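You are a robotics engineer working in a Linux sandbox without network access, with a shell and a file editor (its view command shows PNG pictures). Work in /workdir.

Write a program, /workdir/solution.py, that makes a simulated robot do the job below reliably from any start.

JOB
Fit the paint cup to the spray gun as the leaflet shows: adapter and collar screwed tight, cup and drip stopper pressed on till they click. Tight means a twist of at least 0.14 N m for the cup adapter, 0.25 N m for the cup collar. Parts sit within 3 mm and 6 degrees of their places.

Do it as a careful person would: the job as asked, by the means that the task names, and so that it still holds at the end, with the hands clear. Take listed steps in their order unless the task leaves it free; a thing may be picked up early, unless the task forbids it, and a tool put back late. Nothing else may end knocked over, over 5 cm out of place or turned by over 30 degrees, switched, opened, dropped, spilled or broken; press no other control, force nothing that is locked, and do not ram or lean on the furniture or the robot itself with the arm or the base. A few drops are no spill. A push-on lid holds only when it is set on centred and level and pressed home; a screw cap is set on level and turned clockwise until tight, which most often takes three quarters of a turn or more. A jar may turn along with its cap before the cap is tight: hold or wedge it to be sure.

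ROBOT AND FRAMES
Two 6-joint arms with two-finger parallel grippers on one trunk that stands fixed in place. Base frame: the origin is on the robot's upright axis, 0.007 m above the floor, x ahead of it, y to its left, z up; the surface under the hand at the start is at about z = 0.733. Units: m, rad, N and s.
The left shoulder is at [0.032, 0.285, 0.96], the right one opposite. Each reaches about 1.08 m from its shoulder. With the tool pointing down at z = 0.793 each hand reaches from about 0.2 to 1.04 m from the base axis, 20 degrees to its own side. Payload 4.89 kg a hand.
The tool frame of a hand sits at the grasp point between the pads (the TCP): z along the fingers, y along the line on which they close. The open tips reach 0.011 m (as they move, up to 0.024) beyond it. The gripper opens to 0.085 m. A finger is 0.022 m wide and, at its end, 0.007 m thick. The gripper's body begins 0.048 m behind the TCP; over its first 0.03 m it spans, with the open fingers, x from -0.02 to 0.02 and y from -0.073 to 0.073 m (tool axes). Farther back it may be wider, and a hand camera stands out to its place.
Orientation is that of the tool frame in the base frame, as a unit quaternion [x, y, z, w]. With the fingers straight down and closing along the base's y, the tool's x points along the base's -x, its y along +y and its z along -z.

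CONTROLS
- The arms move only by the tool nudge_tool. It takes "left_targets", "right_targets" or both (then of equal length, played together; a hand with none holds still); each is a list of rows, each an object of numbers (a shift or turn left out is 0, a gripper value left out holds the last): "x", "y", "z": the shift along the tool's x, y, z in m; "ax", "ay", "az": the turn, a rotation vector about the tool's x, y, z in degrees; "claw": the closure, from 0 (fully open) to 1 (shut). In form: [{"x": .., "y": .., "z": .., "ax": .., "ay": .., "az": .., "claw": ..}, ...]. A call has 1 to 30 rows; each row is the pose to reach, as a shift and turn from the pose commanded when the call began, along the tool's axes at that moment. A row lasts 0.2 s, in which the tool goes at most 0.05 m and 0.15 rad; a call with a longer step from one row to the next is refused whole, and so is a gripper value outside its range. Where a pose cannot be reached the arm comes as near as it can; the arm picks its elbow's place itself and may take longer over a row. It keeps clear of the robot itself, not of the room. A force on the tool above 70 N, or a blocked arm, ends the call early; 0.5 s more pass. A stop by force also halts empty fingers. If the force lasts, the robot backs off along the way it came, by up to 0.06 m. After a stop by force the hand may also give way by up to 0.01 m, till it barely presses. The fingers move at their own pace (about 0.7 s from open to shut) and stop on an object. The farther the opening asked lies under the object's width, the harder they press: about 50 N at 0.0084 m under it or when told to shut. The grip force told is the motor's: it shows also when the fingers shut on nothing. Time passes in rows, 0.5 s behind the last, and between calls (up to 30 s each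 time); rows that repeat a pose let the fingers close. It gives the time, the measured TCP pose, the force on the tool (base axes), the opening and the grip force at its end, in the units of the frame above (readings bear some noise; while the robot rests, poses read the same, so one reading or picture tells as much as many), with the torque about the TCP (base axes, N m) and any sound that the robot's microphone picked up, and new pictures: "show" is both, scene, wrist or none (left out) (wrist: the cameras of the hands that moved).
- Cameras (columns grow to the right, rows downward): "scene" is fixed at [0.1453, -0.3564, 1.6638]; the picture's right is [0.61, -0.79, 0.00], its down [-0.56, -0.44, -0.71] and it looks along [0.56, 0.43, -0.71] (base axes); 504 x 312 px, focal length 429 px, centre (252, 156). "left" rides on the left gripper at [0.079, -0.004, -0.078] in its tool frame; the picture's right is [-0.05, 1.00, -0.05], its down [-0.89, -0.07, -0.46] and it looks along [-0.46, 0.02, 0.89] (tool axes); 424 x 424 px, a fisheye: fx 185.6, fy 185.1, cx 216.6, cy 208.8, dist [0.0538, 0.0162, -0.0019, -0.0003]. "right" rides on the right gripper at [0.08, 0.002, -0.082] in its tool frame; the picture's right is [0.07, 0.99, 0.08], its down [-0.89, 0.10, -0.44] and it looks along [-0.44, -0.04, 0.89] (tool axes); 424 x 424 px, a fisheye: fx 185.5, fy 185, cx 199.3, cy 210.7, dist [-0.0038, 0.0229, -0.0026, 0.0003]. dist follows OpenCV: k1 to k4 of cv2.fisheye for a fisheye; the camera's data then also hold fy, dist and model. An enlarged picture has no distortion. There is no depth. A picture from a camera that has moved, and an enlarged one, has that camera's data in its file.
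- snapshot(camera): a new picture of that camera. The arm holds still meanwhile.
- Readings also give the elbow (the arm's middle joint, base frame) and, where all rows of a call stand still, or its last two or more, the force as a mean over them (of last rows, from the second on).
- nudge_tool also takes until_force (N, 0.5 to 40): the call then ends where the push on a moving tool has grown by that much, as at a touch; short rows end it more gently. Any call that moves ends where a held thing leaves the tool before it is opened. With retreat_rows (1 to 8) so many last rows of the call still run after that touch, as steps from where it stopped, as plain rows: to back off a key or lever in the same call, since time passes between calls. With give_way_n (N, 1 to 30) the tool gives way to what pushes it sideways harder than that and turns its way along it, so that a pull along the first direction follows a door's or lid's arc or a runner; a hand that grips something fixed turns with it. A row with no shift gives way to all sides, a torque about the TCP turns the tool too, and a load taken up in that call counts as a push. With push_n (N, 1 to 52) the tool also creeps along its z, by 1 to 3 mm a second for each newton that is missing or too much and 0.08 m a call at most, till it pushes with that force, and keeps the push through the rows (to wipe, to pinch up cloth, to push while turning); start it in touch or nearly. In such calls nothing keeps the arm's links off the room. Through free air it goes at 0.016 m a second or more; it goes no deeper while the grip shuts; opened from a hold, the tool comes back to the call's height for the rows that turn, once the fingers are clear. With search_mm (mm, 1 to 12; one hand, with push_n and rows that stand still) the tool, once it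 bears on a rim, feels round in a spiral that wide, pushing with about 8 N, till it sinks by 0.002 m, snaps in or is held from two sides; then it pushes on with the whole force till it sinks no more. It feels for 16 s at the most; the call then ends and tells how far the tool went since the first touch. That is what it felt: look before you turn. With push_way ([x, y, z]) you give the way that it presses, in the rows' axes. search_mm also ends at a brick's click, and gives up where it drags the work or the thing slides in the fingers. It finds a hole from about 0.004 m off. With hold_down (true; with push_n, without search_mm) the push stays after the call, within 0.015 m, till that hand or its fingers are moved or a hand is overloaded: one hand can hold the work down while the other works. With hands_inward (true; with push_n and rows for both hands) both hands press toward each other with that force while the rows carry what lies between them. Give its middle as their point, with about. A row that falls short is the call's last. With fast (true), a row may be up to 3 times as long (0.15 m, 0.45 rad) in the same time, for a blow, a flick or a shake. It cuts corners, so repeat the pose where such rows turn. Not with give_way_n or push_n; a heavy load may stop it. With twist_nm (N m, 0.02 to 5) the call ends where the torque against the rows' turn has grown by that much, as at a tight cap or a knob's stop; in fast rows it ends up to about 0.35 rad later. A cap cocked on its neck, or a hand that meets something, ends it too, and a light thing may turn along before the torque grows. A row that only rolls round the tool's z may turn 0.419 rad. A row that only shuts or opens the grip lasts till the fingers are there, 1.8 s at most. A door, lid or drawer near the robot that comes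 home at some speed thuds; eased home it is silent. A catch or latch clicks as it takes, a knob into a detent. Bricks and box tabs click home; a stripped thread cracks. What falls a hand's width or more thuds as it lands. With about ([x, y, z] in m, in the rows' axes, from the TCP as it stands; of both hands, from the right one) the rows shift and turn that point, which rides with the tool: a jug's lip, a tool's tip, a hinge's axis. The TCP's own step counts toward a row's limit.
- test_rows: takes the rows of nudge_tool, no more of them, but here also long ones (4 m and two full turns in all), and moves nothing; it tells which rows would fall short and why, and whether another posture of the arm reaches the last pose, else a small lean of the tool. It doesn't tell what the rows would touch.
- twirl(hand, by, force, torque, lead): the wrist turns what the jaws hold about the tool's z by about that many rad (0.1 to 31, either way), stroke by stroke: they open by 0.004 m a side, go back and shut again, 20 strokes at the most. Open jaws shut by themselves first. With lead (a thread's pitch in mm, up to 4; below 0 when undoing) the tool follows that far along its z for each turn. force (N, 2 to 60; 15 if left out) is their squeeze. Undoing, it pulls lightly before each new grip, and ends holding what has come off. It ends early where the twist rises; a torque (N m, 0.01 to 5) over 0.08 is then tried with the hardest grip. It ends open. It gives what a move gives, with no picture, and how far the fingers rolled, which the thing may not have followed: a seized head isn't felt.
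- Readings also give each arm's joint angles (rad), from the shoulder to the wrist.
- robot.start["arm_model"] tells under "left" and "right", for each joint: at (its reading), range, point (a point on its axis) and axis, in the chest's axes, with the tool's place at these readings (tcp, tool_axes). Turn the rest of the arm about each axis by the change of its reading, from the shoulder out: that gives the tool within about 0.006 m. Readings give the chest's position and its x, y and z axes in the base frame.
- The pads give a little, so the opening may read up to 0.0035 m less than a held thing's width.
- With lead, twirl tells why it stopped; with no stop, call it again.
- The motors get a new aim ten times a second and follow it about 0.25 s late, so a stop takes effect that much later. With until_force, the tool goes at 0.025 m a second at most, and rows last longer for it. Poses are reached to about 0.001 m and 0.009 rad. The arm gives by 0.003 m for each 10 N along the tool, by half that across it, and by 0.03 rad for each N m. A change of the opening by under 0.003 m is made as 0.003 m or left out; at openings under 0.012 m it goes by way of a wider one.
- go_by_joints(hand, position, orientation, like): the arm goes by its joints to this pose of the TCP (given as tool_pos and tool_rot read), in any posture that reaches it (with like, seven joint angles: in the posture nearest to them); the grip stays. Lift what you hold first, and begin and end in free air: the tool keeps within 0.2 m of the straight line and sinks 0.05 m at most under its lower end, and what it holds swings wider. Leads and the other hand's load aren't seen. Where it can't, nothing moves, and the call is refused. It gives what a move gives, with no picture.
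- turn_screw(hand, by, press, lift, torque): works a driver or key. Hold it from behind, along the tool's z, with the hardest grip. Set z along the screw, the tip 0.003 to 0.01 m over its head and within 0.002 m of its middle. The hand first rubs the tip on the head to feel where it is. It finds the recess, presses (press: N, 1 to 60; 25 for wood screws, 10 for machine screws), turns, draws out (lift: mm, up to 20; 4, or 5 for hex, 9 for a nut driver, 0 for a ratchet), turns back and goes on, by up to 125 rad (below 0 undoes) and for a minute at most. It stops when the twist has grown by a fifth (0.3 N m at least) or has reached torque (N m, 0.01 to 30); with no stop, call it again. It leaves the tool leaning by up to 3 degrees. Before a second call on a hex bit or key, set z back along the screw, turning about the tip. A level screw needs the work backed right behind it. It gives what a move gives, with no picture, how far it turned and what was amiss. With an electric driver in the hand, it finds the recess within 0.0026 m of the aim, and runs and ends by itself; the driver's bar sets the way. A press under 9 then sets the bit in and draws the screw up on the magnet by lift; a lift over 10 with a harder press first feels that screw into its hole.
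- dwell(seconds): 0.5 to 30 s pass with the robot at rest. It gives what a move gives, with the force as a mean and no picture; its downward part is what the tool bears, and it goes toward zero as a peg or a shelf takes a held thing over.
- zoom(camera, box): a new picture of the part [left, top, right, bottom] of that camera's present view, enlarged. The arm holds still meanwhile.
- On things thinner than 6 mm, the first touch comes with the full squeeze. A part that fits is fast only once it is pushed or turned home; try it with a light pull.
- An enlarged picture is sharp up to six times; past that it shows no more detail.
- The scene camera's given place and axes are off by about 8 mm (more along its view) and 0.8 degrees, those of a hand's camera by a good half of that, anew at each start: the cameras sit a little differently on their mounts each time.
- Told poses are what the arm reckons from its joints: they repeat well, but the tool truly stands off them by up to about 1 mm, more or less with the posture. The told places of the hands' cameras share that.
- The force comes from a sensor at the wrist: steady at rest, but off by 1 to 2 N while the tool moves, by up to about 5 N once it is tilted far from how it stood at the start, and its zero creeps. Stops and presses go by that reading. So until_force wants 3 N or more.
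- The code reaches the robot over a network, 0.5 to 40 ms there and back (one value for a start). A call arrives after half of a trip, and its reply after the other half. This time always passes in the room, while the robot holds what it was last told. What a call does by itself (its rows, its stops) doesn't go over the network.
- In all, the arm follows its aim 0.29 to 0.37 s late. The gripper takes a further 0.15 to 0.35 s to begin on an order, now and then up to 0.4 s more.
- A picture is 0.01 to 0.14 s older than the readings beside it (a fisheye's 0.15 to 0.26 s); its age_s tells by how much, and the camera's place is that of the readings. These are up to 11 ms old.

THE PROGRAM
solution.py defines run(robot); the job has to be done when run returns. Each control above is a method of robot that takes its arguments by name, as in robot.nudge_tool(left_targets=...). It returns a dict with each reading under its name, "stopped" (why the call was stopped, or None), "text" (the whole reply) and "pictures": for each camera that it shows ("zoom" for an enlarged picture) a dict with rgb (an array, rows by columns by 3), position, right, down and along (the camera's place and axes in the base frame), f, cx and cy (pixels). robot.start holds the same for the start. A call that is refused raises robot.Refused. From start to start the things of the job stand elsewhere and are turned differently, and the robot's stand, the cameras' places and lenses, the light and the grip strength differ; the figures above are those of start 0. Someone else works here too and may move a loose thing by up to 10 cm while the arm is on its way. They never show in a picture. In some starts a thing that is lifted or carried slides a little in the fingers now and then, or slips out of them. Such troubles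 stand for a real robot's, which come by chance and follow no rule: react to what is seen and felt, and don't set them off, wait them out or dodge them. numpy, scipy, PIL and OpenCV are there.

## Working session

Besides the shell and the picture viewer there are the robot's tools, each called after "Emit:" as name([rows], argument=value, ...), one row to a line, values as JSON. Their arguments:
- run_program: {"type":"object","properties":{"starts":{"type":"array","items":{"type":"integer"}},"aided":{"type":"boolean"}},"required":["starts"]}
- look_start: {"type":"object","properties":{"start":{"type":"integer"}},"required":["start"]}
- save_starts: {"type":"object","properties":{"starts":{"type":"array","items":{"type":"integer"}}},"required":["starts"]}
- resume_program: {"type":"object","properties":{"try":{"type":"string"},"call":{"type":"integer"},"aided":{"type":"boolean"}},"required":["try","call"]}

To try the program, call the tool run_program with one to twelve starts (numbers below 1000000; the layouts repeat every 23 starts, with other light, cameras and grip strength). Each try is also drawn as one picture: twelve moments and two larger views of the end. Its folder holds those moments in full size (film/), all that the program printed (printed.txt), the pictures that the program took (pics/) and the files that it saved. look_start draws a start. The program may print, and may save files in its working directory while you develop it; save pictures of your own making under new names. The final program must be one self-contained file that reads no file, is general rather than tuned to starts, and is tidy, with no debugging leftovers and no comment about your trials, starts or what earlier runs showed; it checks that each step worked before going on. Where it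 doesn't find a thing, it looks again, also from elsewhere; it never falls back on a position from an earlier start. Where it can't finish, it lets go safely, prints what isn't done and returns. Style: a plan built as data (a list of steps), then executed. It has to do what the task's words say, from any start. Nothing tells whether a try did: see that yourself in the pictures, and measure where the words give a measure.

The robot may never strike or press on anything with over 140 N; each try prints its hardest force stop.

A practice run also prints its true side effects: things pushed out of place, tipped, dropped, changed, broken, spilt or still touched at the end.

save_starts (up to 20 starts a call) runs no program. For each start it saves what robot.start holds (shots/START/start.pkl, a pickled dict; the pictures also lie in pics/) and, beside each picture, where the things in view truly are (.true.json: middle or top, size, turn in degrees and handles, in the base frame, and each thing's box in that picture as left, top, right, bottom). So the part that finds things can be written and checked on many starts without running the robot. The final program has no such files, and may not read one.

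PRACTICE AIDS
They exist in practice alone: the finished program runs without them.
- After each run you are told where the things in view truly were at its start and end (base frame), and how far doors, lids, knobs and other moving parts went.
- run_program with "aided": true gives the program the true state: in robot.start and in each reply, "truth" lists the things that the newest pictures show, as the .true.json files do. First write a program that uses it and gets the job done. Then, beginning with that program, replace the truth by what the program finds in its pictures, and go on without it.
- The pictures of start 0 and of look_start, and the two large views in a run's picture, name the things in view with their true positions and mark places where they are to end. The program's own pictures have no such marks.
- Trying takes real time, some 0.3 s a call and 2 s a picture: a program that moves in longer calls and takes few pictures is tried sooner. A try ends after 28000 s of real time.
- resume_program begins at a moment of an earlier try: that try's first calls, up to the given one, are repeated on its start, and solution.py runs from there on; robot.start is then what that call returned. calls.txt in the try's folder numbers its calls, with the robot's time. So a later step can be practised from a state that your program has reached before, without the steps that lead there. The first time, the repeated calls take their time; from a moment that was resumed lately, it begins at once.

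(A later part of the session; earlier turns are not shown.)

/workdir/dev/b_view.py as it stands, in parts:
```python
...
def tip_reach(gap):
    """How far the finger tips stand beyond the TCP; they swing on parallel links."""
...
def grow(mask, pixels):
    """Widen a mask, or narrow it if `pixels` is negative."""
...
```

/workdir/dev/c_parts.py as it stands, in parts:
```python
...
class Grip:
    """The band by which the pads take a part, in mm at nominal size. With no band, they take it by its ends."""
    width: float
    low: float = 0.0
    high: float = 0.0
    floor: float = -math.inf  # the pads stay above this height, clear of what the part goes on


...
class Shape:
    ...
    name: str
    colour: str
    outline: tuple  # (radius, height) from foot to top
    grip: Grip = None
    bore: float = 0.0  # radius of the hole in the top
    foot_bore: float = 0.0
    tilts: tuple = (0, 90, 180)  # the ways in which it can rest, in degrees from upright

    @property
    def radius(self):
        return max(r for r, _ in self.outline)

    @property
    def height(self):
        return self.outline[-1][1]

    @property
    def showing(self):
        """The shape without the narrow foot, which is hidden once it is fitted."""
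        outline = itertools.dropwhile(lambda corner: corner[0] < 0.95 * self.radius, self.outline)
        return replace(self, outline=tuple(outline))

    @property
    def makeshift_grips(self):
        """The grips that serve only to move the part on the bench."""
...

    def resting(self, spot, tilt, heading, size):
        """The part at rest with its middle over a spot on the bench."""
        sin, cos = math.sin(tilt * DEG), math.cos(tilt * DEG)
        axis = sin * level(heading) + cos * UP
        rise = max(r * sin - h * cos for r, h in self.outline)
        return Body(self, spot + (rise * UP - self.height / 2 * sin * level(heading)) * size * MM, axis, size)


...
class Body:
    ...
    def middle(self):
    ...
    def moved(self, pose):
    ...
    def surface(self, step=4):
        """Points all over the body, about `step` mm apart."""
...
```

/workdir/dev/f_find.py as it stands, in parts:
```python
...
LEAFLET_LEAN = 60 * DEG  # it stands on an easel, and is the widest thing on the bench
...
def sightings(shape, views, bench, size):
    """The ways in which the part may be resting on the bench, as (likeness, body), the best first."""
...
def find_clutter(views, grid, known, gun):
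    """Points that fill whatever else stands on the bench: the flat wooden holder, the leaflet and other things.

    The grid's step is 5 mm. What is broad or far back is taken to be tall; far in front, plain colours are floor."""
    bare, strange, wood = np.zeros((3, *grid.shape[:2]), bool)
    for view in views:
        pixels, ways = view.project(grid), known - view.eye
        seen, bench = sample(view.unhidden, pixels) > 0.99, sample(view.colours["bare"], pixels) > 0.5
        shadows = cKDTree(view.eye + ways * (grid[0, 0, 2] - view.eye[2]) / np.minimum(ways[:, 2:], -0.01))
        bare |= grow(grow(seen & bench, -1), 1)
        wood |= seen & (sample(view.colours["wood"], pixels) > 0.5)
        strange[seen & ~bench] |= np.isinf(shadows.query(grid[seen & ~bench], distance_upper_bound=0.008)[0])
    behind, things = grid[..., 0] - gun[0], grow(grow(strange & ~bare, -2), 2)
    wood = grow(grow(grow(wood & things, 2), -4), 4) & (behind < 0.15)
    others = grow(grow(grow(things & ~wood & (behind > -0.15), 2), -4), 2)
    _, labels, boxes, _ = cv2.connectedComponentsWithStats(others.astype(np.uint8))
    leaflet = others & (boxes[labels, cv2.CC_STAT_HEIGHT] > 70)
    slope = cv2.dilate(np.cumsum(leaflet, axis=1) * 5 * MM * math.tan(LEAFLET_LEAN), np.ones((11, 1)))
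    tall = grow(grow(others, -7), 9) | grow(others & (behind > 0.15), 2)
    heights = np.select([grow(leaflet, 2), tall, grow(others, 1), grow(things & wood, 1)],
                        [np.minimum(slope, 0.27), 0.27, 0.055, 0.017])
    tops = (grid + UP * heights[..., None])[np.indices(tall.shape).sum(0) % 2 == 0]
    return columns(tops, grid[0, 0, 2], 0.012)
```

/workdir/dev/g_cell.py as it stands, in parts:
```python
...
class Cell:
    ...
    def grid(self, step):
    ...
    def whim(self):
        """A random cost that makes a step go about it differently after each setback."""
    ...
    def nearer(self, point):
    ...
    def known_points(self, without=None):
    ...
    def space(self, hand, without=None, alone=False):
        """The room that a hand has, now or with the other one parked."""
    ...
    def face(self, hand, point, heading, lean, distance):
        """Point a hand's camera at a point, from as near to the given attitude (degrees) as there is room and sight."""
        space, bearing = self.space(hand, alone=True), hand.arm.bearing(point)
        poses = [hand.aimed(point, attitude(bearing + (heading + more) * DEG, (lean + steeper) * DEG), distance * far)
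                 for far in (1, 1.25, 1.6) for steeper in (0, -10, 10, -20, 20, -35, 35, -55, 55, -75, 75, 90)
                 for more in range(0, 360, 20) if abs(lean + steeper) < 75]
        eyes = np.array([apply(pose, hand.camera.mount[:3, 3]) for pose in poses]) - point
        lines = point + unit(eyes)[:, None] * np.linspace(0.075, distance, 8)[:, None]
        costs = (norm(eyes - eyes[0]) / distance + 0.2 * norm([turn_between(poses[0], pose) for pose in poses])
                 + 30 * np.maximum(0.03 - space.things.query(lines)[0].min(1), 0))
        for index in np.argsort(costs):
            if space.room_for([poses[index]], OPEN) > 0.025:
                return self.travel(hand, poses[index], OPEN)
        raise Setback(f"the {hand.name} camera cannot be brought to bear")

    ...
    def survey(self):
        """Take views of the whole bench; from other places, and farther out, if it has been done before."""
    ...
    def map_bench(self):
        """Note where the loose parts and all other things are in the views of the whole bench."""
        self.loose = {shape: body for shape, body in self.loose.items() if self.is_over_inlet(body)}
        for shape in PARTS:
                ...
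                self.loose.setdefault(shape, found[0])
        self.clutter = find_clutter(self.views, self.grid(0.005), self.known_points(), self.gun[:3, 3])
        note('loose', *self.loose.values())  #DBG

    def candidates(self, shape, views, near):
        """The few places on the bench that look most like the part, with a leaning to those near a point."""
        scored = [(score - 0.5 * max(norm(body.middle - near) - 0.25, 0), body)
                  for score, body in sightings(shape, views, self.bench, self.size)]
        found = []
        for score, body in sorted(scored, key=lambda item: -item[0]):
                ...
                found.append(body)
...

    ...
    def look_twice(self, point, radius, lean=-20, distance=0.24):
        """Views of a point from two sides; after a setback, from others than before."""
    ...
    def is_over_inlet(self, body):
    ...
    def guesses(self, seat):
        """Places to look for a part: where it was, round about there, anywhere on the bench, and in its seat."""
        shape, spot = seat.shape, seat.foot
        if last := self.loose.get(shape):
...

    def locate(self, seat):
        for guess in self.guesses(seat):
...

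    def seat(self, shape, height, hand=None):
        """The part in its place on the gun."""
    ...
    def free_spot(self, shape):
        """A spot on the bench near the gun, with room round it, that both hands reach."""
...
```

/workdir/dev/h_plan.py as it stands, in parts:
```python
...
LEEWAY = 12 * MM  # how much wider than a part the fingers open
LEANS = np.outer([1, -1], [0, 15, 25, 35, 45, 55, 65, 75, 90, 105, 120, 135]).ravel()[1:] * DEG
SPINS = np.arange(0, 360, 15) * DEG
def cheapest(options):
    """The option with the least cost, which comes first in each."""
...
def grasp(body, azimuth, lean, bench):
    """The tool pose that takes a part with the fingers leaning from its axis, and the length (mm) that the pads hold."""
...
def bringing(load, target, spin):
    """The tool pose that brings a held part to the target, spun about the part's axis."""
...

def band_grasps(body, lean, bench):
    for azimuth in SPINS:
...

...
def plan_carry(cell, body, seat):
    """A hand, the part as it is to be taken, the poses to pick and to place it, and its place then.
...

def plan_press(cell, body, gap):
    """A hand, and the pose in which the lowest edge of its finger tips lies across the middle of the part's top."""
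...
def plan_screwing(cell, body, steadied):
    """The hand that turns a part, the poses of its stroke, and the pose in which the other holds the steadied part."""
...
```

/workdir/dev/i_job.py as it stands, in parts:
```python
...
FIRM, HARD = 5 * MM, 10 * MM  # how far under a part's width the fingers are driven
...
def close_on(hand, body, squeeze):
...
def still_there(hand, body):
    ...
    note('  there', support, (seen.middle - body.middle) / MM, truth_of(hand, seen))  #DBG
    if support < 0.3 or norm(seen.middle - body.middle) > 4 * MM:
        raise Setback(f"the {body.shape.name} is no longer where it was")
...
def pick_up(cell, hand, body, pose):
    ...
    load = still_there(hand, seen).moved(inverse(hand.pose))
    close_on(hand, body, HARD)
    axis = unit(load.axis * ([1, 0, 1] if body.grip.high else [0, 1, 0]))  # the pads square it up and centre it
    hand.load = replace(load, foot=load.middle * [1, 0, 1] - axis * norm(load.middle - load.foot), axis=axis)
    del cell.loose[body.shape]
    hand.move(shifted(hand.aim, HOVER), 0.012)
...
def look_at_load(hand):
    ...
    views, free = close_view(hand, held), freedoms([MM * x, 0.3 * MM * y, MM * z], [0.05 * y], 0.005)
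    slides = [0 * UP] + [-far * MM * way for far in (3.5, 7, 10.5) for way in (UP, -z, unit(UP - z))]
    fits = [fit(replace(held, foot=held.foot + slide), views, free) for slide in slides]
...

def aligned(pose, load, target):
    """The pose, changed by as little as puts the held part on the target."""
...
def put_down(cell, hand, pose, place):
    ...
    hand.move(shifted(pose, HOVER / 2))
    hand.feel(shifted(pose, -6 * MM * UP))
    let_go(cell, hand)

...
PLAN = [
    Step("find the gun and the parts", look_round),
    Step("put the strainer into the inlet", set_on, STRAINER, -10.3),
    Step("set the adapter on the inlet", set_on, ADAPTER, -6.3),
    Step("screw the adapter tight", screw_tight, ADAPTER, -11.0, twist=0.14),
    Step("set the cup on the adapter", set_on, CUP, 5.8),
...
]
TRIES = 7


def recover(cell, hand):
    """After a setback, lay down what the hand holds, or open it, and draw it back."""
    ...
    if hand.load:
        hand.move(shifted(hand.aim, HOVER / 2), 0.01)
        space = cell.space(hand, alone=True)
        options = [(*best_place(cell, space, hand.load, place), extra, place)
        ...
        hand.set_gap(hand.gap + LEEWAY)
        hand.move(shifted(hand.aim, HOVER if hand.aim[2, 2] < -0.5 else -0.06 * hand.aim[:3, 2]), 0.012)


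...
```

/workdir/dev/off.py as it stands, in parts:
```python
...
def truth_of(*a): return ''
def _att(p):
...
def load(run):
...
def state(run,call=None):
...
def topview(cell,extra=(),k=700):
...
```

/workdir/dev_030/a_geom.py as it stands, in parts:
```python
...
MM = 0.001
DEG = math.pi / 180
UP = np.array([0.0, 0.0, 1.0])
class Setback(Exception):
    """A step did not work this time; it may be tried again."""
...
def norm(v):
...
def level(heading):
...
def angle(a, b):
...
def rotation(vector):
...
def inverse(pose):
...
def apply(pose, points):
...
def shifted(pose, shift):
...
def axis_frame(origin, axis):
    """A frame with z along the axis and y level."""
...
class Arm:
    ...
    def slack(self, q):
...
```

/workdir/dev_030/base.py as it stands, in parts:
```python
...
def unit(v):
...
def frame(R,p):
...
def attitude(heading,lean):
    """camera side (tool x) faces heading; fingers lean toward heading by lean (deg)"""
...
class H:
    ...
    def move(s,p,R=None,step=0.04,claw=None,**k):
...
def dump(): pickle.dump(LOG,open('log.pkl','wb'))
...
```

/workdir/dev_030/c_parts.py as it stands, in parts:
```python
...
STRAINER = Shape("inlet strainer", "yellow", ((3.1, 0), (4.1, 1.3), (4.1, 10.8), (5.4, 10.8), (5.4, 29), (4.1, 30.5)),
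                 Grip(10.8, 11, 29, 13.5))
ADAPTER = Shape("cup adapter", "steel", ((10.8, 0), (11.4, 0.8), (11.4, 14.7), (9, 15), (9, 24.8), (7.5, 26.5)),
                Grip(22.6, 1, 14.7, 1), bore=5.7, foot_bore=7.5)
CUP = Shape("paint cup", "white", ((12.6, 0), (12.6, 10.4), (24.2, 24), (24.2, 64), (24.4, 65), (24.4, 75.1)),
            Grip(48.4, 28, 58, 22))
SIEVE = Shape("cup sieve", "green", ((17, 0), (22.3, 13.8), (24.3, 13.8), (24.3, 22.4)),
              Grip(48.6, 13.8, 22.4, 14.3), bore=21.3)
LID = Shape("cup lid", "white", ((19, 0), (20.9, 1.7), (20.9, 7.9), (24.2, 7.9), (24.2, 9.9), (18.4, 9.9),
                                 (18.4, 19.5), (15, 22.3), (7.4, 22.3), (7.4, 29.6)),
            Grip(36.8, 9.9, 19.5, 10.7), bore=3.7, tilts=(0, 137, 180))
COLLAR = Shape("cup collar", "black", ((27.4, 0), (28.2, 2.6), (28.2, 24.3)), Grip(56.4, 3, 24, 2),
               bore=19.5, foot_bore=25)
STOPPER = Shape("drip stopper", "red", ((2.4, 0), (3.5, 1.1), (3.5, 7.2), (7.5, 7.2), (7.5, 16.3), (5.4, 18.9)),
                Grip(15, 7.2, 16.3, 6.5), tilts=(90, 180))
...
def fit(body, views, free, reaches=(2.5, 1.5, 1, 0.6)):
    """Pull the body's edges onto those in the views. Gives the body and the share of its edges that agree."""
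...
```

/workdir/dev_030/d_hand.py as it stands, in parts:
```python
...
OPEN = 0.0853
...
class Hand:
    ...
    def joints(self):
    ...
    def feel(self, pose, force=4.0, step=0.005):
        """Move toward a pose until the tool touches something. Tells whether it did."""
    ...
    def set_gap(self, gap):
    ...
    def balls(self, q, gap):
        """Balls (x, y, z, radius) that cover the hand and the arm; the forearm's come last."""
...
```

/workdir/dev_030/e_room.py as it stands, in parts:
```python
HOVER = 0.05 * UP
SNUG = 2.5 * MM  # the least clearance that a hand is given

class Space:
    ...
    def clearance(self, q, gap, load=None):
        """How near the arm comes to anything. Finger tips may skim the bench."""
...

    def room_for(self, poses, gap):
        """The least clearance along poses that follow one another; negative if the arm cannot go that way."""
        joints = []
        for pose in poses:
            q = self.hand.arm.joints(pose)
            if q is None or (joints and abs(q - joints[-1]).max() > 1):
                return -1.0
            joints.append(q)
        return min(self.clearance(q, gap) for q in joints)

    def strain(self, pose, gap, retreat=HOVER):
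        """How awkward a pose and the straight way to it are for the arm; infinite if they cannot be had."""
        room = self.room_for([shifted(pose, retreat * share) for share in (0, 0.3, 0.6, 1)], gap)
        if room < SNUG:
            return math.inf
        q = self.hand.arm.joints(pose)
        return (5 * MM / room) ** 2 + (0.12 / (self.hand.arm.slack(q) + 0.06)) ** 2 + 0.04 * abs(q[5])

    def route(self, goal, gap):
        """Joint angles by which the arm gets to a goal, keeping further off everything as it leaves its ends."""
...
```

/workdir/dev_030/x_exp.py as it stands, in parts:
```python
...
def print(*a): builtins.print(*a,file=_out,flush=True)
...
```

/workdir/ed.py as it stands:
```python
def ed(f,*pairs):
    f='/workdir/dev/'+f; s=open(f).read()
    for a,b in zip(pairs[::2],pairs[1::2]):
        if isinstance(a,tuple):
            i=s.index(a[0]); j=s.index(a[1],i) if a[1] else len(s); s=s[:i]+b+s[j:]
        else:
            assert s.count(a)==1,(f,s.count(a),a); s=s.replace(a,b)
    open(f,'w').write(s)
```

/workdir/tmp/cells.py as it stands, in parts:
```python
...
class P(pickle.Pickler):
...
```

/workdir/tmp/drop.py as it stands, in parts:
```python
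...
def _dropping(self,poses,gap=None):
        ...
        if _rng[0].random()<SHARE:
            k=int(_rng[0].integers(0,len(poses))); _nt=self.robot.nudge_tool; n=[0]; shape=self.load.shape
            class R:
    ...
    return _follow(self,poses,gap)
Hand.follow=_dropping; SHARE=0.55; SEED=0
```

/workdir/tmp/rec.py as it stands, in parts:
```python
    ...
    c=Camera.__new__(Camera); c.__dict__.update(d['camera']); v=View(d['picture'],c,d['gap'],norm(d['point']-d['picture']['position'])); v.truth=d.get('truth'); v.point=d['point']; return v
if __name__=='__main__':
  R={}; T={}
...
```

View /workdir/tmp/a.png

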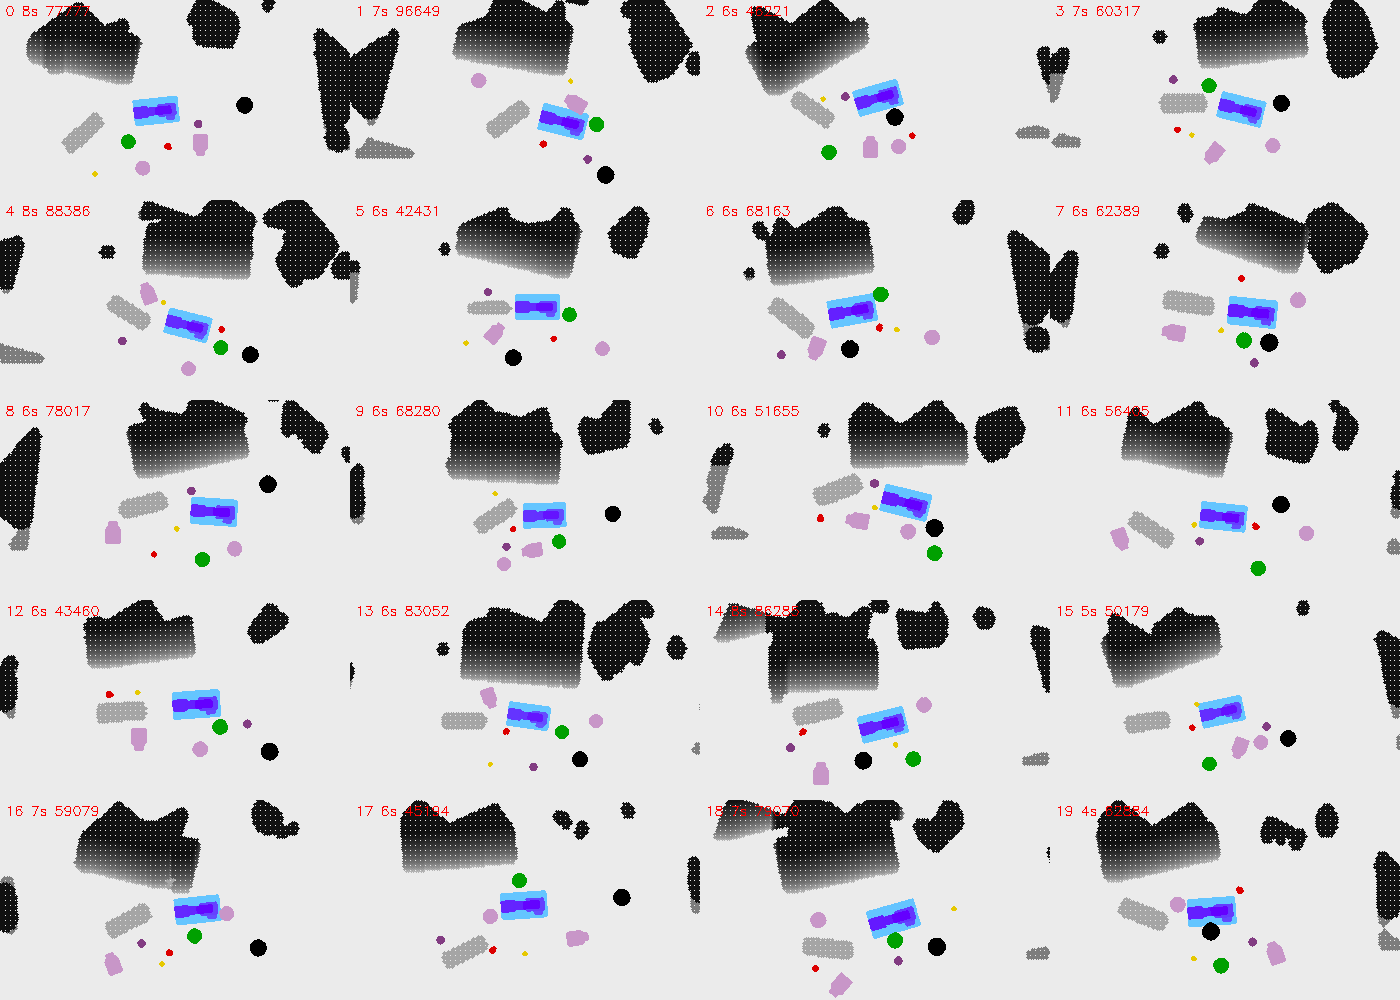

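```bash
cd /workdir && python - <<'E'
from ed import ed
ed('f_find.py','''    slope = cv2.dilate(np.cumsum(leaflet, axis=1) * 5 * MM * math.tan(LEAFLET_LEAN), np.ones((11, 1)))
    tall = grow(grow(others, -7), 9) | grow(others & (behind > 0.15), 2)
''','''    depth = np.cumsum(np.maximum.accumulate(leaflet, axis=1), axis=1) * 5 * MM
    slope = cv2.dilate(depth * math.tan(LEAFLET_LEAN), np.ones((11, 3)))
    tall = grow(grow(others, -4), 6) & (behind > 0.08)
''','What is broad or far back is taken to be tall; far in front, plain colours are floor.','What is broad and far back is taken to be tall, and what is far in front for floor.')
E
python tmp/cells.py; cat > tmp/pl.py <<'E'
exec(open('dev/off.py').read())
for s in map(int,sys.argv[1:]):
    _,cell=state(f'cell_start{s}'); out=[]
    def note(*a): out.append(f'{a[1]:.1f}')
    t=time.time()
    for st in PLAN[1:]:
        out.append(' '+st.part.name.split()[1][:3]+':')
        try:
            if st.act is set_on: plan_carry(cell,cell.loose[st.part] if st.part in (CUP,) else st.part.resting(np.r_[cell.loose[st.part].middle[:2],cell.bench],90 if st.part is STOPPER else 0,s,cell.size),cell.seat(st.part,st.height))
            elif st.act is press_home: plan_press(cell,cell.seat(st.part,st.height),0.04 if st.part is CUP else .002)
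            else: plan_screwing(cell,cell.seat(st.part,st.height+3),cell.fitted.get(st.steadied))
        except Setback as e: out.append('FAIL')
        cell.loose.pop(st.part,None); cell.fitted[st.part]=cell.seat(st.part,st.height)
    print(s,''.join(out),round(time.time()-t),'s',flush=True)
E
python tmp/pl.py 0 1 2 3 4 5 6 7 8 9 & python tmp/pl.py 10 11 12 13 14 15 16 17 18 19; wait
```

```text
10  str:0.5 ada:0.9 ada:2.6 cup:0.3 cup:0.6 sie:1.0 lid:1.1 col:0.4 col:8.4 sto:1.5 sto:0.8 5 s
0  str:0.4 ada:0.6 ada:2.9 cup:0.2 cup:0.6 sie:1.5 lid:1.3 col:0.5 col:2.0 sto:0.9 sto:0.8 7 s
11  str:0.5 ada:0.5 ada:2.7 cup:0.2 cup:0.6 sie:1.1 lid:1.2 col:0.4 col:1.9 sto:1.4 sto:0.8 7 s
1  str:0.4 ada:0.4 ada:2.6 cup:1.8 cup:0.6 sie:1.1 lid:1.6 col:0.3 col:1.8 sto:1.3 sto:0.8 5 s
12  str:0.7 ada:0.5 ada:3.7 cup:0.1 cup:0.6 sie:1.3 lid:1.2 col:0.4 col:2.3 sto:0.9 sto:0.8 6 s
2  str:0.5 ada:0.7 ada:2.8 cup:0.3 cup:0.7 sie:1.5 lid:1.2 col:0.5 col:2.1 sto:1.0 sto:0.9 6 s
3  str:0.3 ada:1.6 ada:2.7 cup:0.2 cup:0.6 sie:2.1 lid:1.1 col:0.4 col:1.9 sto:1.1 sto:0.8 5 s
13  str:0.3 ada:0.4 ada:2.8 cup:5.5 cup:0.5 sie:1.1 lid:1.1 col:0.4 col:1.9 sto:3.5 sto:0.8 8 s
4  str:0.4 ada:0.4 ada:2.6 cup:0.6 cup:0.6 sie:1.1 lid:1.1 col:0.3 col:1.8 sto:1.1 sto:0.8 7 s
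14  str:0.4 ada:0.4 ada:2.6 cup:0.4 cup:0.7 sie:1.0 lid:1.4 col:0.3 col:1.8 sto:3.9 sto:0.8 7 s
5  str:0.4 ada:0.8 ada:2.9 cup:0.3 cup:0.7 sie:1.4 lid:1.3 col:0.4 col:1.9 sto:1.0 sto:0.9 6 s
15  str:0.6 ada:0.5 ada:2.9 cup:0.2 cup:0.6 sie:1.1 lid:1.1 col:0.4 col:1.9 sto:1.9 sto:0.8 7 s
6  str:0.3 ada:0.4 ada:2.7 cup:0.3 cup:0.6 sie:1.9 lid:1.1 col:0.3 col:1.9 sto:2.2 sto:0.8 7 s
16  str:0.4 ada:0.4 ada:2.9 cup:0.5 cup:0.6 sie:1.4 lid:1.5 col:0.4 col:1.9 sto:1.1 sto:0.8 6 s
7  str:0.4 ada:0.5 ada:2.6 cup:0.2 cup:0.6 sie:1.3 lid:1.3 col:0.4 col:2.2 sto:13.5 sto:0.8 8 s
17  str:0.4 ada:0.5 ada:2.8 cup:0.3 cup:0.7 sie:FAIL lid:1.3 col:0.6 col:2.1 sto:1.0 sto:0.8 7 s
8  str:0.4 ada:2.0 ada:2.7 cup:0.5 cup:0.7 sie:1.1 lid:1.2 col:0.4 col:1.9 sto:0.9 sto:0.8 7 s
18  str:0.4 ada:0.4 ada:2.5 cup:0.2 cup:0.7 sie:1.4 lid:1.0 col:0.3 col:1.8 sto:0.9 sto:0.8 7 s
9  str:0.4 ada:0.5 ada:3.0 cup:0.3 cup:0.6 sie:1.3 lid:1.3 col:0.4 col:1.9 sto:1.9 sto:0.8 7 s
19  str:0.3 ada:0.5 ada:2.7 cup:0.3 cup:0.5 sie:1.0 lid:1.4 col:0.6 col:1.9 sto:10.8 sto:0.7 8 s
```

```bash
cd /workdir && cat > tmp/why.py <<'E'
exec(open('dev/off.py').read())
_,cell=state('cell_start17')
for st in PLAN[1:6]: cell.loose.pop(st.part,None); cell.fitted[st.part]=cell.seat(st.part,st.height)
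b=SIEVE.resting(np.r_[.976,.071,cell.bench],0,0,cell.size); b=replace(b,makeshift=SIEVE.makeshift_grips[0])
R=[]
for hand in cell.hands:
  sp=cell.space(hand,SIEVE,alone=True)
  for lean in np.arange(-70,71,5)*DEG:
    for az in np.arange(0,360,5)*DEG:
        pose,held=grasp(b,az,lean,cell.bench); q=hand.arm.joints(pose)
        if q is None: continue
        r=[sp.room_for([shifted(pose,HOVER*k)],b.width+LEEWAY)/MM for k in (0,.3,.6,1)]
        r2=[sp.room_for([shifted(pose,-.05*pose[:3,2]*k)],b.width+LEEWAY)/MM for k in (.3,.6,1)]
        B=hand.balls(q,b.width+LEEWAY); d,i=sp.things.query(B[:,:3]); k=np.argmin(d-B[:,3])
        R.append((r[0],hand.name,_att(pose),round(held,1),np.round(r,1),np.round(r2,1),(apply(inverse(pose),B[k,:3])/MM).round(),sp.things.data[i[k]].round(3)))
for r in sorted(R,key=lambda r:-r[0])[:14]: print(*r[1:])
E
python tmp/why.py
```

```text
left (h 275 lean 60 roll 0) 8.5 [3.8 3.5 3.8 3.5] [ 7.2  9.1 11.9] [ -0.  63. -84.] [0.891 0.14  0.808]
left (h 95 lean -45 roll 0) 8.6 [2.8 2.7 2.8 7.6] [2.7 6.2 8.5] [  0. -63. -84.] [0.892 0.13  0.826]
left (h 275 lean 45 roll 0) 8.6 [2.8 2.7 2.8 7.6] [2.7 6.2 8.5] [ -0.  63. -84.] [0.892 0.13  0.826]
left (h 275 lean 55 roll 0) 8.5 [2.7 2.5 2.7 3.6] [ 7.3  7.4 11.7] [ -0.  63. -84.] [0.891 0.14  0.814]
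left (h 275 lean 50 roll 0) 8.6 [2.6 2.6 2.6 7. ] [ 4.5  7.1 11.8] [ -0.  63. -84.] [0.891 0.137 0.82 ]
left (h 115 lean -20 roll 0) 8.6 [    1.4     3.5 -1000.  -1000. ] [ 1.6 -0.2 -6.4] [  58.  -82. -242.] [0.868 0.103 0.955]
left (h 295 lean 20 roll 0) 8.6 [    1.4     3.5 -1000.  -1000. ] [ 1.6 -0.2 -6.4] [ -58.   82. -242.] [0.868 0.103 0.955]
left (h 300 lean 20 roll 0) 8.6 [ 0.5  3.2  4.8 -3.3] [ 0.8 -1.4 -9. ] [ -65.   76. -242.] [0.864 0.101 0.955]
left (h 120 lean -20 roll 0) 8.6 [ 0.5  3.2  4.8 -3.3] [ 0.8 -1.4 -9. ] [  65.  -76. -242.] [0.864 0.101 0.955]
left (h 120 lean -25 roll 0) 8.6 [-0.  -0.2  0.5 -5.7] [-2.8 -5.5 -6.8] [  0. -63. -84.] [0.889 0.072 0.839]
left (h 300 lean 25 roll 0) 8.6 [-0.  -0.2  0.5 -5.7] [-2.8 -5.5 -6.8] [ -0.  63. -84.] [0.889 0.072 0.839]
left (h 125 lean -25 roll 0) 8.6 [-0.4 -0.6  2.3 -4.2] [ -3.7  -7.4 -10.3] [  0. -63. -84.] [0.889 0.065 0.839]
left (h 115 lean -25 roll 0) 8.6 [-0.5 -0.8  0.5 -5.4] [-6.7 -0.9 -2.7] [  0. -63. -84.] [0.895 0.091 0.844]
left (h 295 lean 25 roll 0) 8.6 [-0.5 -0.8  0.5 -5.4] [-6.7 -0.9 -2.7] [ -0.  63. -84.] [0.895 0.091 0.844]
```

```bash
cd /workdir && cat > tmp/stat.py <<'E'
exec(open('dev/off.py').read())
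TILT={STRAINER:[90],ADAPTER:[90,90,90,0,180],CUP:[90]*6+[180],SIEVE:[0,0,62,180],LID:[0,137],COLLAR:[0,0,180,180,90],STOPPER:[90,90,90,180]}
def cases(s,n,seed=0):
    _,cell=state(f'cell_start{s}'); rng=np.random.default_rng(s+100*seed)
    for st in PLAN[1:]:
        if st.act is set_on:
            home=cell.loose[st.part]; P=np.r_[cell.clutter,cell.known_points(st.part)]; tree=cKDTree(P[P[:,2]>cell.bench+(.004 if rng.random()<.5 else 0)])
            for k in range(n):
                while True:
                    c=home.middle if rng.random()<.6 else cell.gun[:3,3]+.06*level(rng.uniform(0,6.3)); way=level(h:=rng.uniform(0,6.3)); tilt=rng.choice(TILT[st.part]); h+=rng.normal()*.5+rng.choice([-1,1])*1.57; b=None
                    for d in np.arange(0,rng.uniform(.01,.18),.002):
                        nb=st.part.resting(np.r_[c[:2],cell.bench]+way*d,tilt,h,cell.size)
                        if tree.query(nb.surface())[0].min()<.002 or nb.middle[0]<cell.gun[0,3]-.27: break
                        b=nb
                    if b: break
                yield cell,st,b,k
        cell.loose.pop(st.part,None); cell.fitted[st.part]=cell.seat(st.part,st.height)
def solve(cell,st,b):
    seat=cell.seat(st.part,st.height); cell.setbacks=0; n=0
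    while n<4 and cell.setbacks<3:
        cell.loose[st.part]=b
        try: *_,t=plan_carry(cell,b,seat)
        except Setback: cell.setbacks+=1; continue
        if t is seat: return n
        n+=1; tilt=round(angle(t.axis,UP)/DEG); tilt={30:0,90:62 if st.part is SIEVE else 90}.get(tilt,tilt)
        b=st.part.resting(np.r_[t.middle[:2],cell.bench],tilt,math.atan2(t.axis[1],t.axis[0]),cell.size)
    return -1-n
if __name__=='__main__':
  R={}; T=[]; bad=[]
  for s in map(int,sys.argv[2:]):
    for cell,st,b,k in cases(s,int(sys.argv[1])):
        t=time.time(); r=solve(cell,st,b); T.append(time.time()-t); R.setdefault((st.part.name.split()[1],round(angle(b.axis,UP)/DEG)),[]).append(r)
        if r<0:
            cell.loose[st.part]=b; im=topview(cell,b.surface(),k=700); im=np.pad(im,((200,200),(200,200),(0,0))); x,y=int((0.7+cell.middle-b.middle[1])*700)+200,int((1.3-b.middle[0])*700)+200
            im=im[y-100:y+100,x-100:x+100].copy(); cv2.putText(im,f'{s} {st.part.name.split()[1][:4]}{k} t{angle(b.axis,UP)/DEG:.0f} {r} d{min(norm((b.middle-h.arm.base)[:2]) for h in cell.hands):.2f}',(2,12),0,.42,(0,0,255)); bad.append(im)
  pickle.dump((R,T,bad),open(f'tmp/stat{sys.argv[2]}.pkl','wb'))
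E
cat > tmp/stat.sh <<'E'
export OMP_NUM_THREADS=1 OPENBLAS_NUM_THREADS=1
python tmp/stat.py $1 0 1 2 3 4 5 6 7 8 9 & python tmp/stat.py $1 10 11 12 13 14 15 16 17 18 19; wait
python - <<'F'
import pickle,numpy as np,cv2,collections
A,B=(pickle.load(open(f'tmp/stat{i}.pkl','rb')) for i in (0,10))
print('; '.join(f'{k[0]}{k[1]} {dict(sorted(collections.Counter(A[0].get(k,[])+B[0].get(k,[])).items()))}' for k in sorted({*A[0],*B[0]})))
T=A[1]+B[1]; bad=A[2]+B[2]; print(len(bad),'of',len(T),'time',np.mean(T),np.max(T)); bad=bad[:35]
while len(bad)%7: bad.append(bad[0]*0)
cv2.imwrite('tmp/a.png',np.vstack([np.hstack(bad[i:i+7]) for i in range(0,len(bad),7)]))
F
E
time sh tmp/stat.sh 3
```

```text
adapter0 {-1: 3, 0: 10}; adapter90 {-1: 3, 0: 17, 1: 12}; adapter180 {-5: 11, -1: 1, 1: 3}; collar0 {0: 25}; collar90 {0: 12, 1: 1}; collar180 {1: 22}; cup90 {-1: 1, 0: 42, 1: 3}; cup180 {1: 14}; lid0 {0: 26}; lid137 {-1: 2, 0: 21, 1: 11}; sieve0 {-1: 2, 0: 28}; sieve62 {-1: 2, 0: 11, 1: 1}; sieve180 {-1: 3, 1: 13}; stopper90 {-1: 11, 0: 25, 1: 12}; stopper180 {-5: 10, -1: 2}; strainer90 {-1: 12, 0: 30, 1: 18}
63 of 420 time 1.6646218067123777 15.211661338806152
real	6m29.657s
user	12m46.675s
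sys	0m1.154s
```

View /workdir/tmp/a.png

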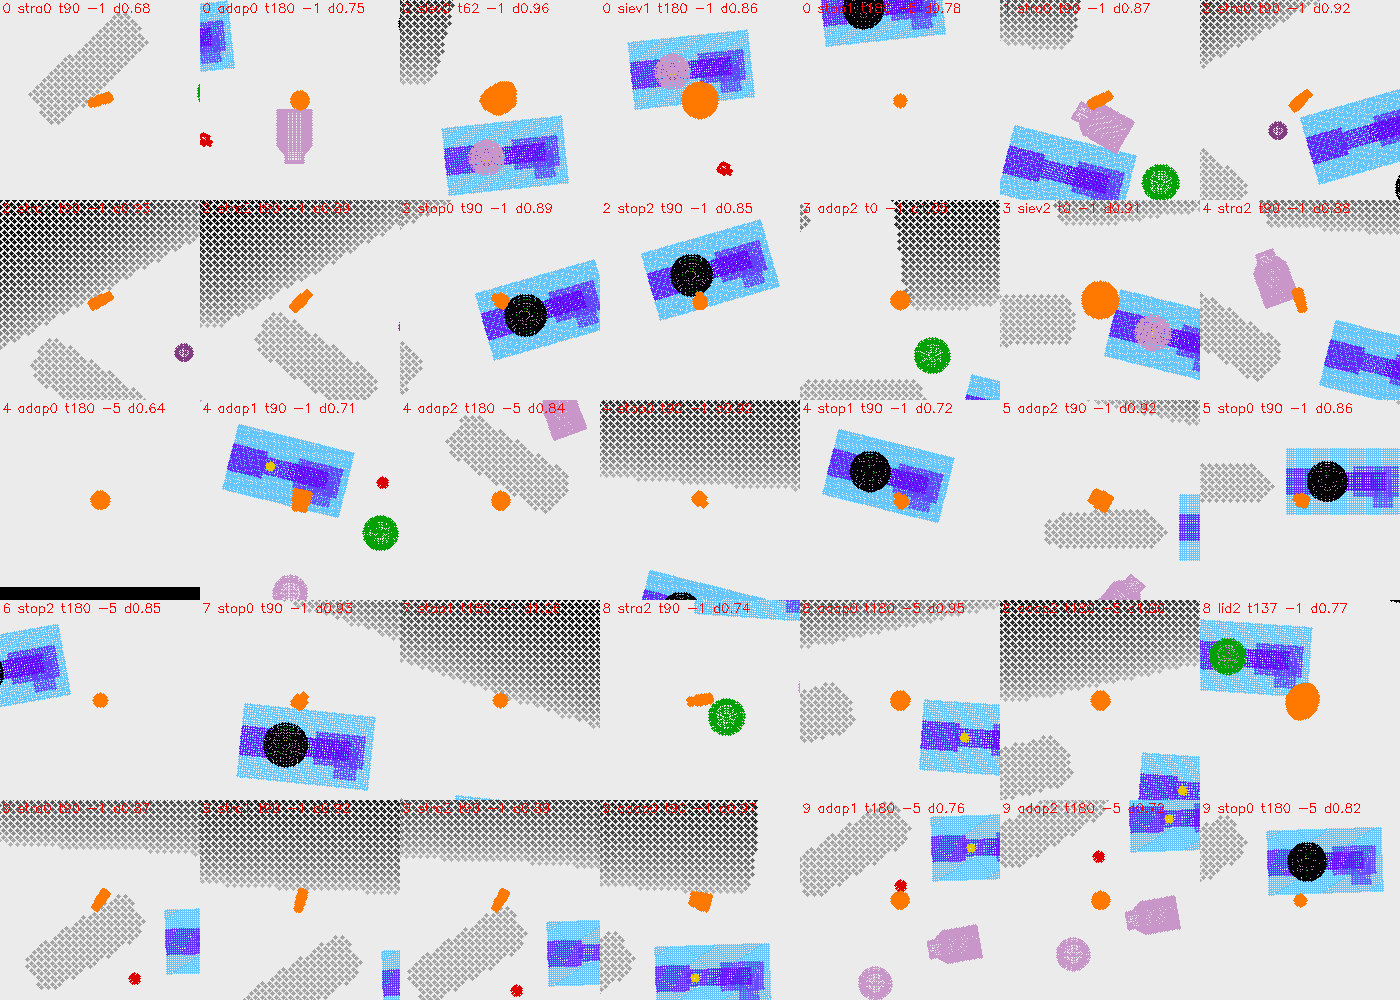

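```bash
cd /workdir && python - <<'E'
from ed import ed
ed('c_parts.py','With no band, they take it by its ends.','With no band, they pinch it anyhow.',
('    @property\n    def makeshift_grips','    def resting'),'''    @property
    def widest(self):
        """A grip that serves only to move the part on the bench."""
        band = [height for radius, height in self.outline if radius > 0.98 * self.radius]
        return Grip(2 * self.radius, band[0], band[-1])

''')
ed('f_find.py','grow(things & wood, 1)]','things & grow(wood, 2)]')
ed('e_room.py','SNUG = 2.5 * MM  # the least clearance that a hand is given','SNUG = 2.5 * MM  # the clearance that a hand is given where there is a choice',
('    def room_for','    def route'),'''    def room_for(self, poses, gap):
        """The least clearance along poses that follow one another; negative if the arm cannot go that way."""
        room, before = math.inf, None
        for pose in poses:
            q = self.hand.arm.joints(pose)
            if room < 0 or q is None or (before is not None and abs(q - before).max() > 1):
                return -1.0
            room, before = min(room, self.clearance(q, gap)), q
        return room

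    def strain(self, pose, gap, retreat=HOVER, least=SNUG):
        """How awkward a pose and the straight way to it are for the arm; infinite if they cannot be had."""
        room = self.room_for((shifted(pose, retreat * share) for share in (0, 0.3, 0.6, 1)), gap)
        if room < least:
            return math.inf
        q = self.hand.arm.joints(pose)
        return (5 * MM / (room + SNUG - least)) ** 2 + (0.12 / (self.hand.arm.slack(q) + 0.06)) ** 2 + 0.04 * abs(q[5])

''')
ed('h_plan.py',('def band_grasps','def plan_press'),'''def band_picks(cell, space, body, rise):
    """For each lean, the best way (cost, pose, part) to take a part by its grip, with the tips so far off the bench."""
    for lean in LEANS:
        options = []
        for azimuth in SPINS:
            axes = axis_frame(body.foot, body.axis)[:3, :3] @ attitude(azimuth, lean)
            if axes[2, 2] < -0.2 and abs(axes[2, 1]) < 0.55:
                pose, held = grasp(body, azimuth, lean, cell.bench + rise)
                if held > 1.5:
                    cost = (4 / held) ** 2 + (axes[2, 1] / 0.25) ** 2 + angle(axes[:, 2], -UP) ** 2
                    options.append((cost + space.strain(pose, body.width + LEEWAY) + cell.whim(), pose, body))
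        if options:
            yield cheapest(options)


def rough_picks(cell, space, body):
    """Ways (cost, pose, part) to pinch a part from any side, so as to get it out of a tight place."""
    surface = body.surface(2) - body.middle
    draws = cell.random.uniform([0, -1.2, -0.25, -10, 1], [2 * math.pi, 1.2, 0.25, 10, 6], (6000, 5))
    for heading, lean, roll, aside, depth in draws:
        axes = attitude(heading, lean) @ rotation([roll, 0, 0])
        points = surface @ axes / MM - [aside, 0, depth]
        across = points[abs(points[:, 0]) < 13, 1]
        taken = replace(body, makeshift=Grip((np.ptp(across) - 5) / body.size))
        tips, gap = body.middle + axes @ [aside, (across.min() + across.max()) / 2, depth] * MM, taken.width + LEEWAY
        lowest = tips[2] - abs(axes[2, :2]) @ [11 * MM, gap / 2 + 7 * MM]
        if lowest > cell.bench + 0.8 * MM and gap < OPEN and points[:, 2].min() > -40:
            pose = frame(axes, tips - axes[:, 2] * tip_reach(taken.width))
            cost = 4 / depth + (aside / 8) ** 2 + (roll / 0.2) ** 2 + 3 * math.sin(2 * angle(axes[:, 1], body.axis)) ** 2
            yield cost + space.strain(pose, gap, least=0), pose, taken


def best_place(cell, space, load, target):
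    poses = [bringing(load, target, spin) for spin in SPINS]
    return cheapest((space.strain(pose, load.width + LEEWAY) + cell.whim(), pose) for pose in poses)


def resting_places(cell, shape):
    """Ways to let a part go just over a free spot, each with a cost for taking it up again."""
    spot = cell.free_spot(shape) + 8 * MM * UP
    bearing = cell.nearer(cell.gun[:3, 3]).arm.bearing(spot)
    stances = [(12, 180, 0)] + [(0, 0, 0)] * (0 in shape.tilts)
    for cost, heading in ((2, 180), (2.5, 150), (2.5, 210), (3, 90), (3, 270), (5, 0)):
        stances.append((cost, shape.tilts[-2], heading))
        if shape.radius > 0.8 * shape.height:  # a flat part settles on its foot by itself
            stances.append((1, 30, heading))
    return [(cost, shape.resting(spot, tilt, bearing + heading * DEG, cell.size))
            for cost, tilt, heading in sorted(stances)]


def plan_carry(cell, body, seat):
    """A hand, the part as it is to be taken, the poses to pick and to place it, and its place then.

    That is its seat, or else a better place on the bench."""
    spaces = [cell.space(hand, body.shape, alone=True) for hand in cell.hands]
    places = resting_places(cell, body.shape)
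    ways = [(detour + 300 * rise, functools.partial(band_picks, body=replace(body, makeshift=grip), rise=rise), targets)
            for detour, grip, targets in ((0, None, [(0, seat)]), (8, body.shape.widest, places))
            for rise in (0, 5 * MM, 20 * MM)]
    ways.append((18, functools.partial(rough_picks, body=body),
                 [(cost / 4 + 9 * abs(place.axis[2] - body.axis[2]), place) for cost, place in places]))
    best = (math.inf,)
    for (detour, picks, targets), space in itertools.product(ways, spaces):
        picks = sorted(picks(cell, space), key=lambda pick: pick[0])[:20] if detour < best[0] else []
        for (extra, target), (cost, pick, taken) in itertools.product(targets, picks):
            if detour + extra + cost < best[0]:
                more, place = best_place(cell, space, taken.moved(inverse(pick)), target)
                best = cheapest([best, (detour + extra + cost + more, space.hand, taken, pick, place, target)])
    if math.isinf(best[0]):
        raise Setback(f"there is no way to take the {body.shape.name}")
    note('carry', best[0], best[1].name, best[2].makeshift, 'pick', _att(best[3]), 'place', _att(best[4]), 'seat' if best[5] is seat else best[5], body.moved(inverse(best[3])))  #DBG
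    return best[1:]


''')
ed('i_job.py',('    close_on(hand, body, HARD)\n    axis =','    del cell.loose[body.shape]'),'''    if body.grip.high:
        close_on(hand, body, HARD)
        hand.load = replace(load, foot=load.foot * [1, 0, 1], axis=unit(load.axis * [1, 0, 1]))  # the pads centre it
    else:
        hand.set_gap(0)
        hand.load = replace(load, makeshift=Grip(max(hand.gap / MM, 6) / body.size))
''','hand.feel(shifted(pose, -6 * MM * UP))\n    let_go','hand.feel(shifted(pose, -20 * MM * UP))\n    let_go')
E
python tmp/cells.py; time sh tmp/stat.sh 3
```

```text
adapter0 {-1: 1, 0: 10, 1: 2}; adapter90 {0: 17, 1: 15}; adapter180 {1: 14, 2: 1}; collar0 {0: 25}; collar90 {0: 12, 1: 1}; collar180 {1: 22}; cup90 {-1: 1, 0: 42, 1: 3}; cup180 {1: 14}; lid0 {0: 26}; lid137 {0: 21, 1: 13}; sieve0 {0: 28, 1: 2}; sieve62 {-1: 1, 0: 11, 1: 2}; sieve180 {-1: 1, 1: 13, 2: 2}; stopper90 {-1: 3, 0: 26, 1: 19}; stopper180 {-1: 1, 1: 10, 2: 1}; strainer90 {0: 31, 1: 29}
8 of 420 time 1.4393032221567064 12.322300434112549
real	5m48.005s
user	11m11.572s
sys	0m1.065s
```

View /workdir/tmp/a.png

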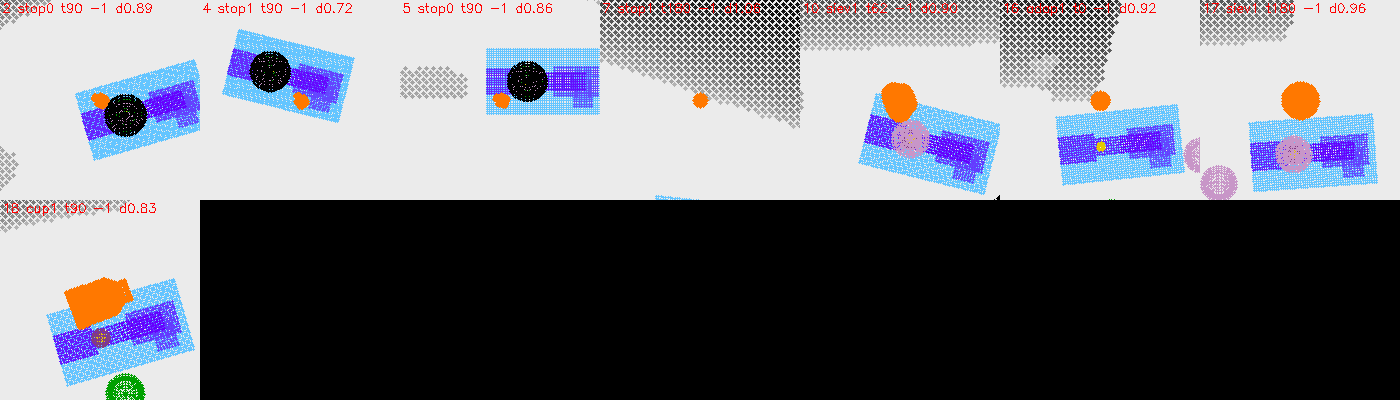

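```bash
cd /workdir && python - <<'E'
from ed import ed
ed('h_plan.py','''        for azimuth in SPINS:
            axes = axis_frame''','''        for azimuth in SPINS + cell.whim():
            axes = axis_frame''')
ed('g_cell.py','''        self.clutter = find_clutter(self.views, self.grid(0.005), self.known_points(), self.gun[:3, 3])
        note('loose', *self.loose.values())  #DBG
''','''        self.map_clutter()
        note('loose', *self.loose.values())  #DBG

    def map_clutter(self):
        self.clutter = find_clutter(self.views, self.grid(0.005), self.known_points(), self.gun[:3, 3])
''',
'''                  for score, body in sightings(shape, views, self.bench, self.size)]''','''                  for score, body in sightings(shape, views, self.bench, self.size)
                  if norm(body.middle - self.nearer(body.middle).arm.base) < 1.15]''',
('        shape, spot = seat.shape, seat.foot','    def locate'),'''        shape, last = seat.shape, self.loose.get(seat.shape, seat)
        spot = np.r_[last.middle[:2], self.bench]
        if self.is_over_inlet(last):
            yield seat
        if self.setbacks % 3 < 2:  # every third try begins with a fresh map
            if last.middle[2] < self.bench + last.extent + 0.01:
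                yield last
            yield from self.candidates(shape, self.look_twice(spot, 0.19, -5, 0.36), spot)
        self.survey()
        self.map_bench()
        for guess in self.candidates(shape, self.views, spot):
            self.loose[shape] = guess
            self.map_clutter()
            yield guess
        self.loose[shape] = last
        yield seat

''','for far in (1, 1.25, 1.6) for steeper','for far in (1, 1.25, 1.6, 2) for steeper')
ed('i_job.py','if support < 0.3 or norm','if support < 0.2 or norm',
('    slides = [0 * UP]','def aligned'),'''    fits = [fit(held, views, free)]
    if fits[0][1] < 0.7:
        slides = [3.5 * MM * (i * x + j * z) for i in range(-3, 4) for j in range(-1, 4)]
        fits += [fit(replace(held, foot=held.foot + slide), views, free) for slide in slides if slide[2] < 2 * MM]
    seen, support = max(fits, key=lambda result: result[1] - 10 * norm(result[0].middle - held.middle))
    note('  load', support, (seen.foot - held.foot) / MM, angle(seen.axis, held.axis) / DEG, fits[0][1], 'prior', truth_of(hand, held), 'seen', truth_of(hand, seen))  #DBG
    if support > 0.35 and max(norm(seen.foot - held.foot), norm(seen.top - held.top)) > 1.5 * MM:
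        hand.load = replace(seen, size=held.size).moved(inverse(hand.pose))


''','TRIES = 7','TRIES = 9',
'''        hand.move(shifted(hand.aim, HOVER / 2), 0.01)
        space = cell.space''','''        draw_back(cell, hand)
        space = cell.space''',
'''        hand.move(shifted(hand.aim, HOVER if hand.aim[2, 2] < -0.5 else -0.06 * hand.aim[:3, 2]), 0.012)
''','''        draw_back(cell, hand)
''',
'def recover(cell, hand):','''def draw_back(cell, hand):
    """Raise the hand, or draw it back along its fingers: whichever the arm can do, and gives it more room."""
    space, back = cell.space(hand), -0.06 * hand.aim[:3, 2]
    poses = [shifted(hand.aim, shift) for shift in (HOVER, (HOVER + back) / 2, back, 0 * UP)]
    poses = [pose for pose in poses if hand.arm.joints(pose) is not None][:1 if hand.load else 3]
    if poses:
        hand.move(max(poses, key=lambda pose: min(space.room_for([pose], hand.gap), 4 * MM)), 0.012)


def recover(cell, hand):''')
E
python tmp/pl.py 17; python tmp/rec.py 030 sieve stopper cup; sed -i 's/SEED=0/SEED=1/; s/SHARE=0.55/SHARE=0.45/; s/k=int(_rng\[0\].integers(0,len(poses)))/k=int(len(poses)*_rng[0].random()**2)/' tmp/drop.py; ./build.sh dev tmp/drop.py
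```

```text
17  str:0.4 ada:0.5 ada:2.8 cup:0.3 cup:0.7 sie:22.1 lid:1.3 col:0.6 col:2.1 sto:1.0 sto:0.8 10 s
cup + 95/52 100/53 92/50 82/47[030_11:85] 112/47 122/88 128/51 138/71 135/51 135/48 121/88 116/48 114/57 137/52 118/63 119/66 129/56 137/69
cup +edge 100/51 129/73
cup - 5/0 5/0 5/0 12/7
cup ? 48/10 35/31 5/0 12/12 48/16 9/1 48/11 38/35 48/10 5/0 48/29 12/8 48/11 33/11
sieve + 134/60 122/59 129/63 109/60 120/68 133/64 128/67 129/65 129/63 118/64 128/66 134/59 118/52 133/64
stopper + 129/79 134/86 129/88
{'paint cup': np.float64(2.1), 'cup sieve': np.float64(1.5), 'drip stopper': np.float64(0.7)}
1922 solution.py
```

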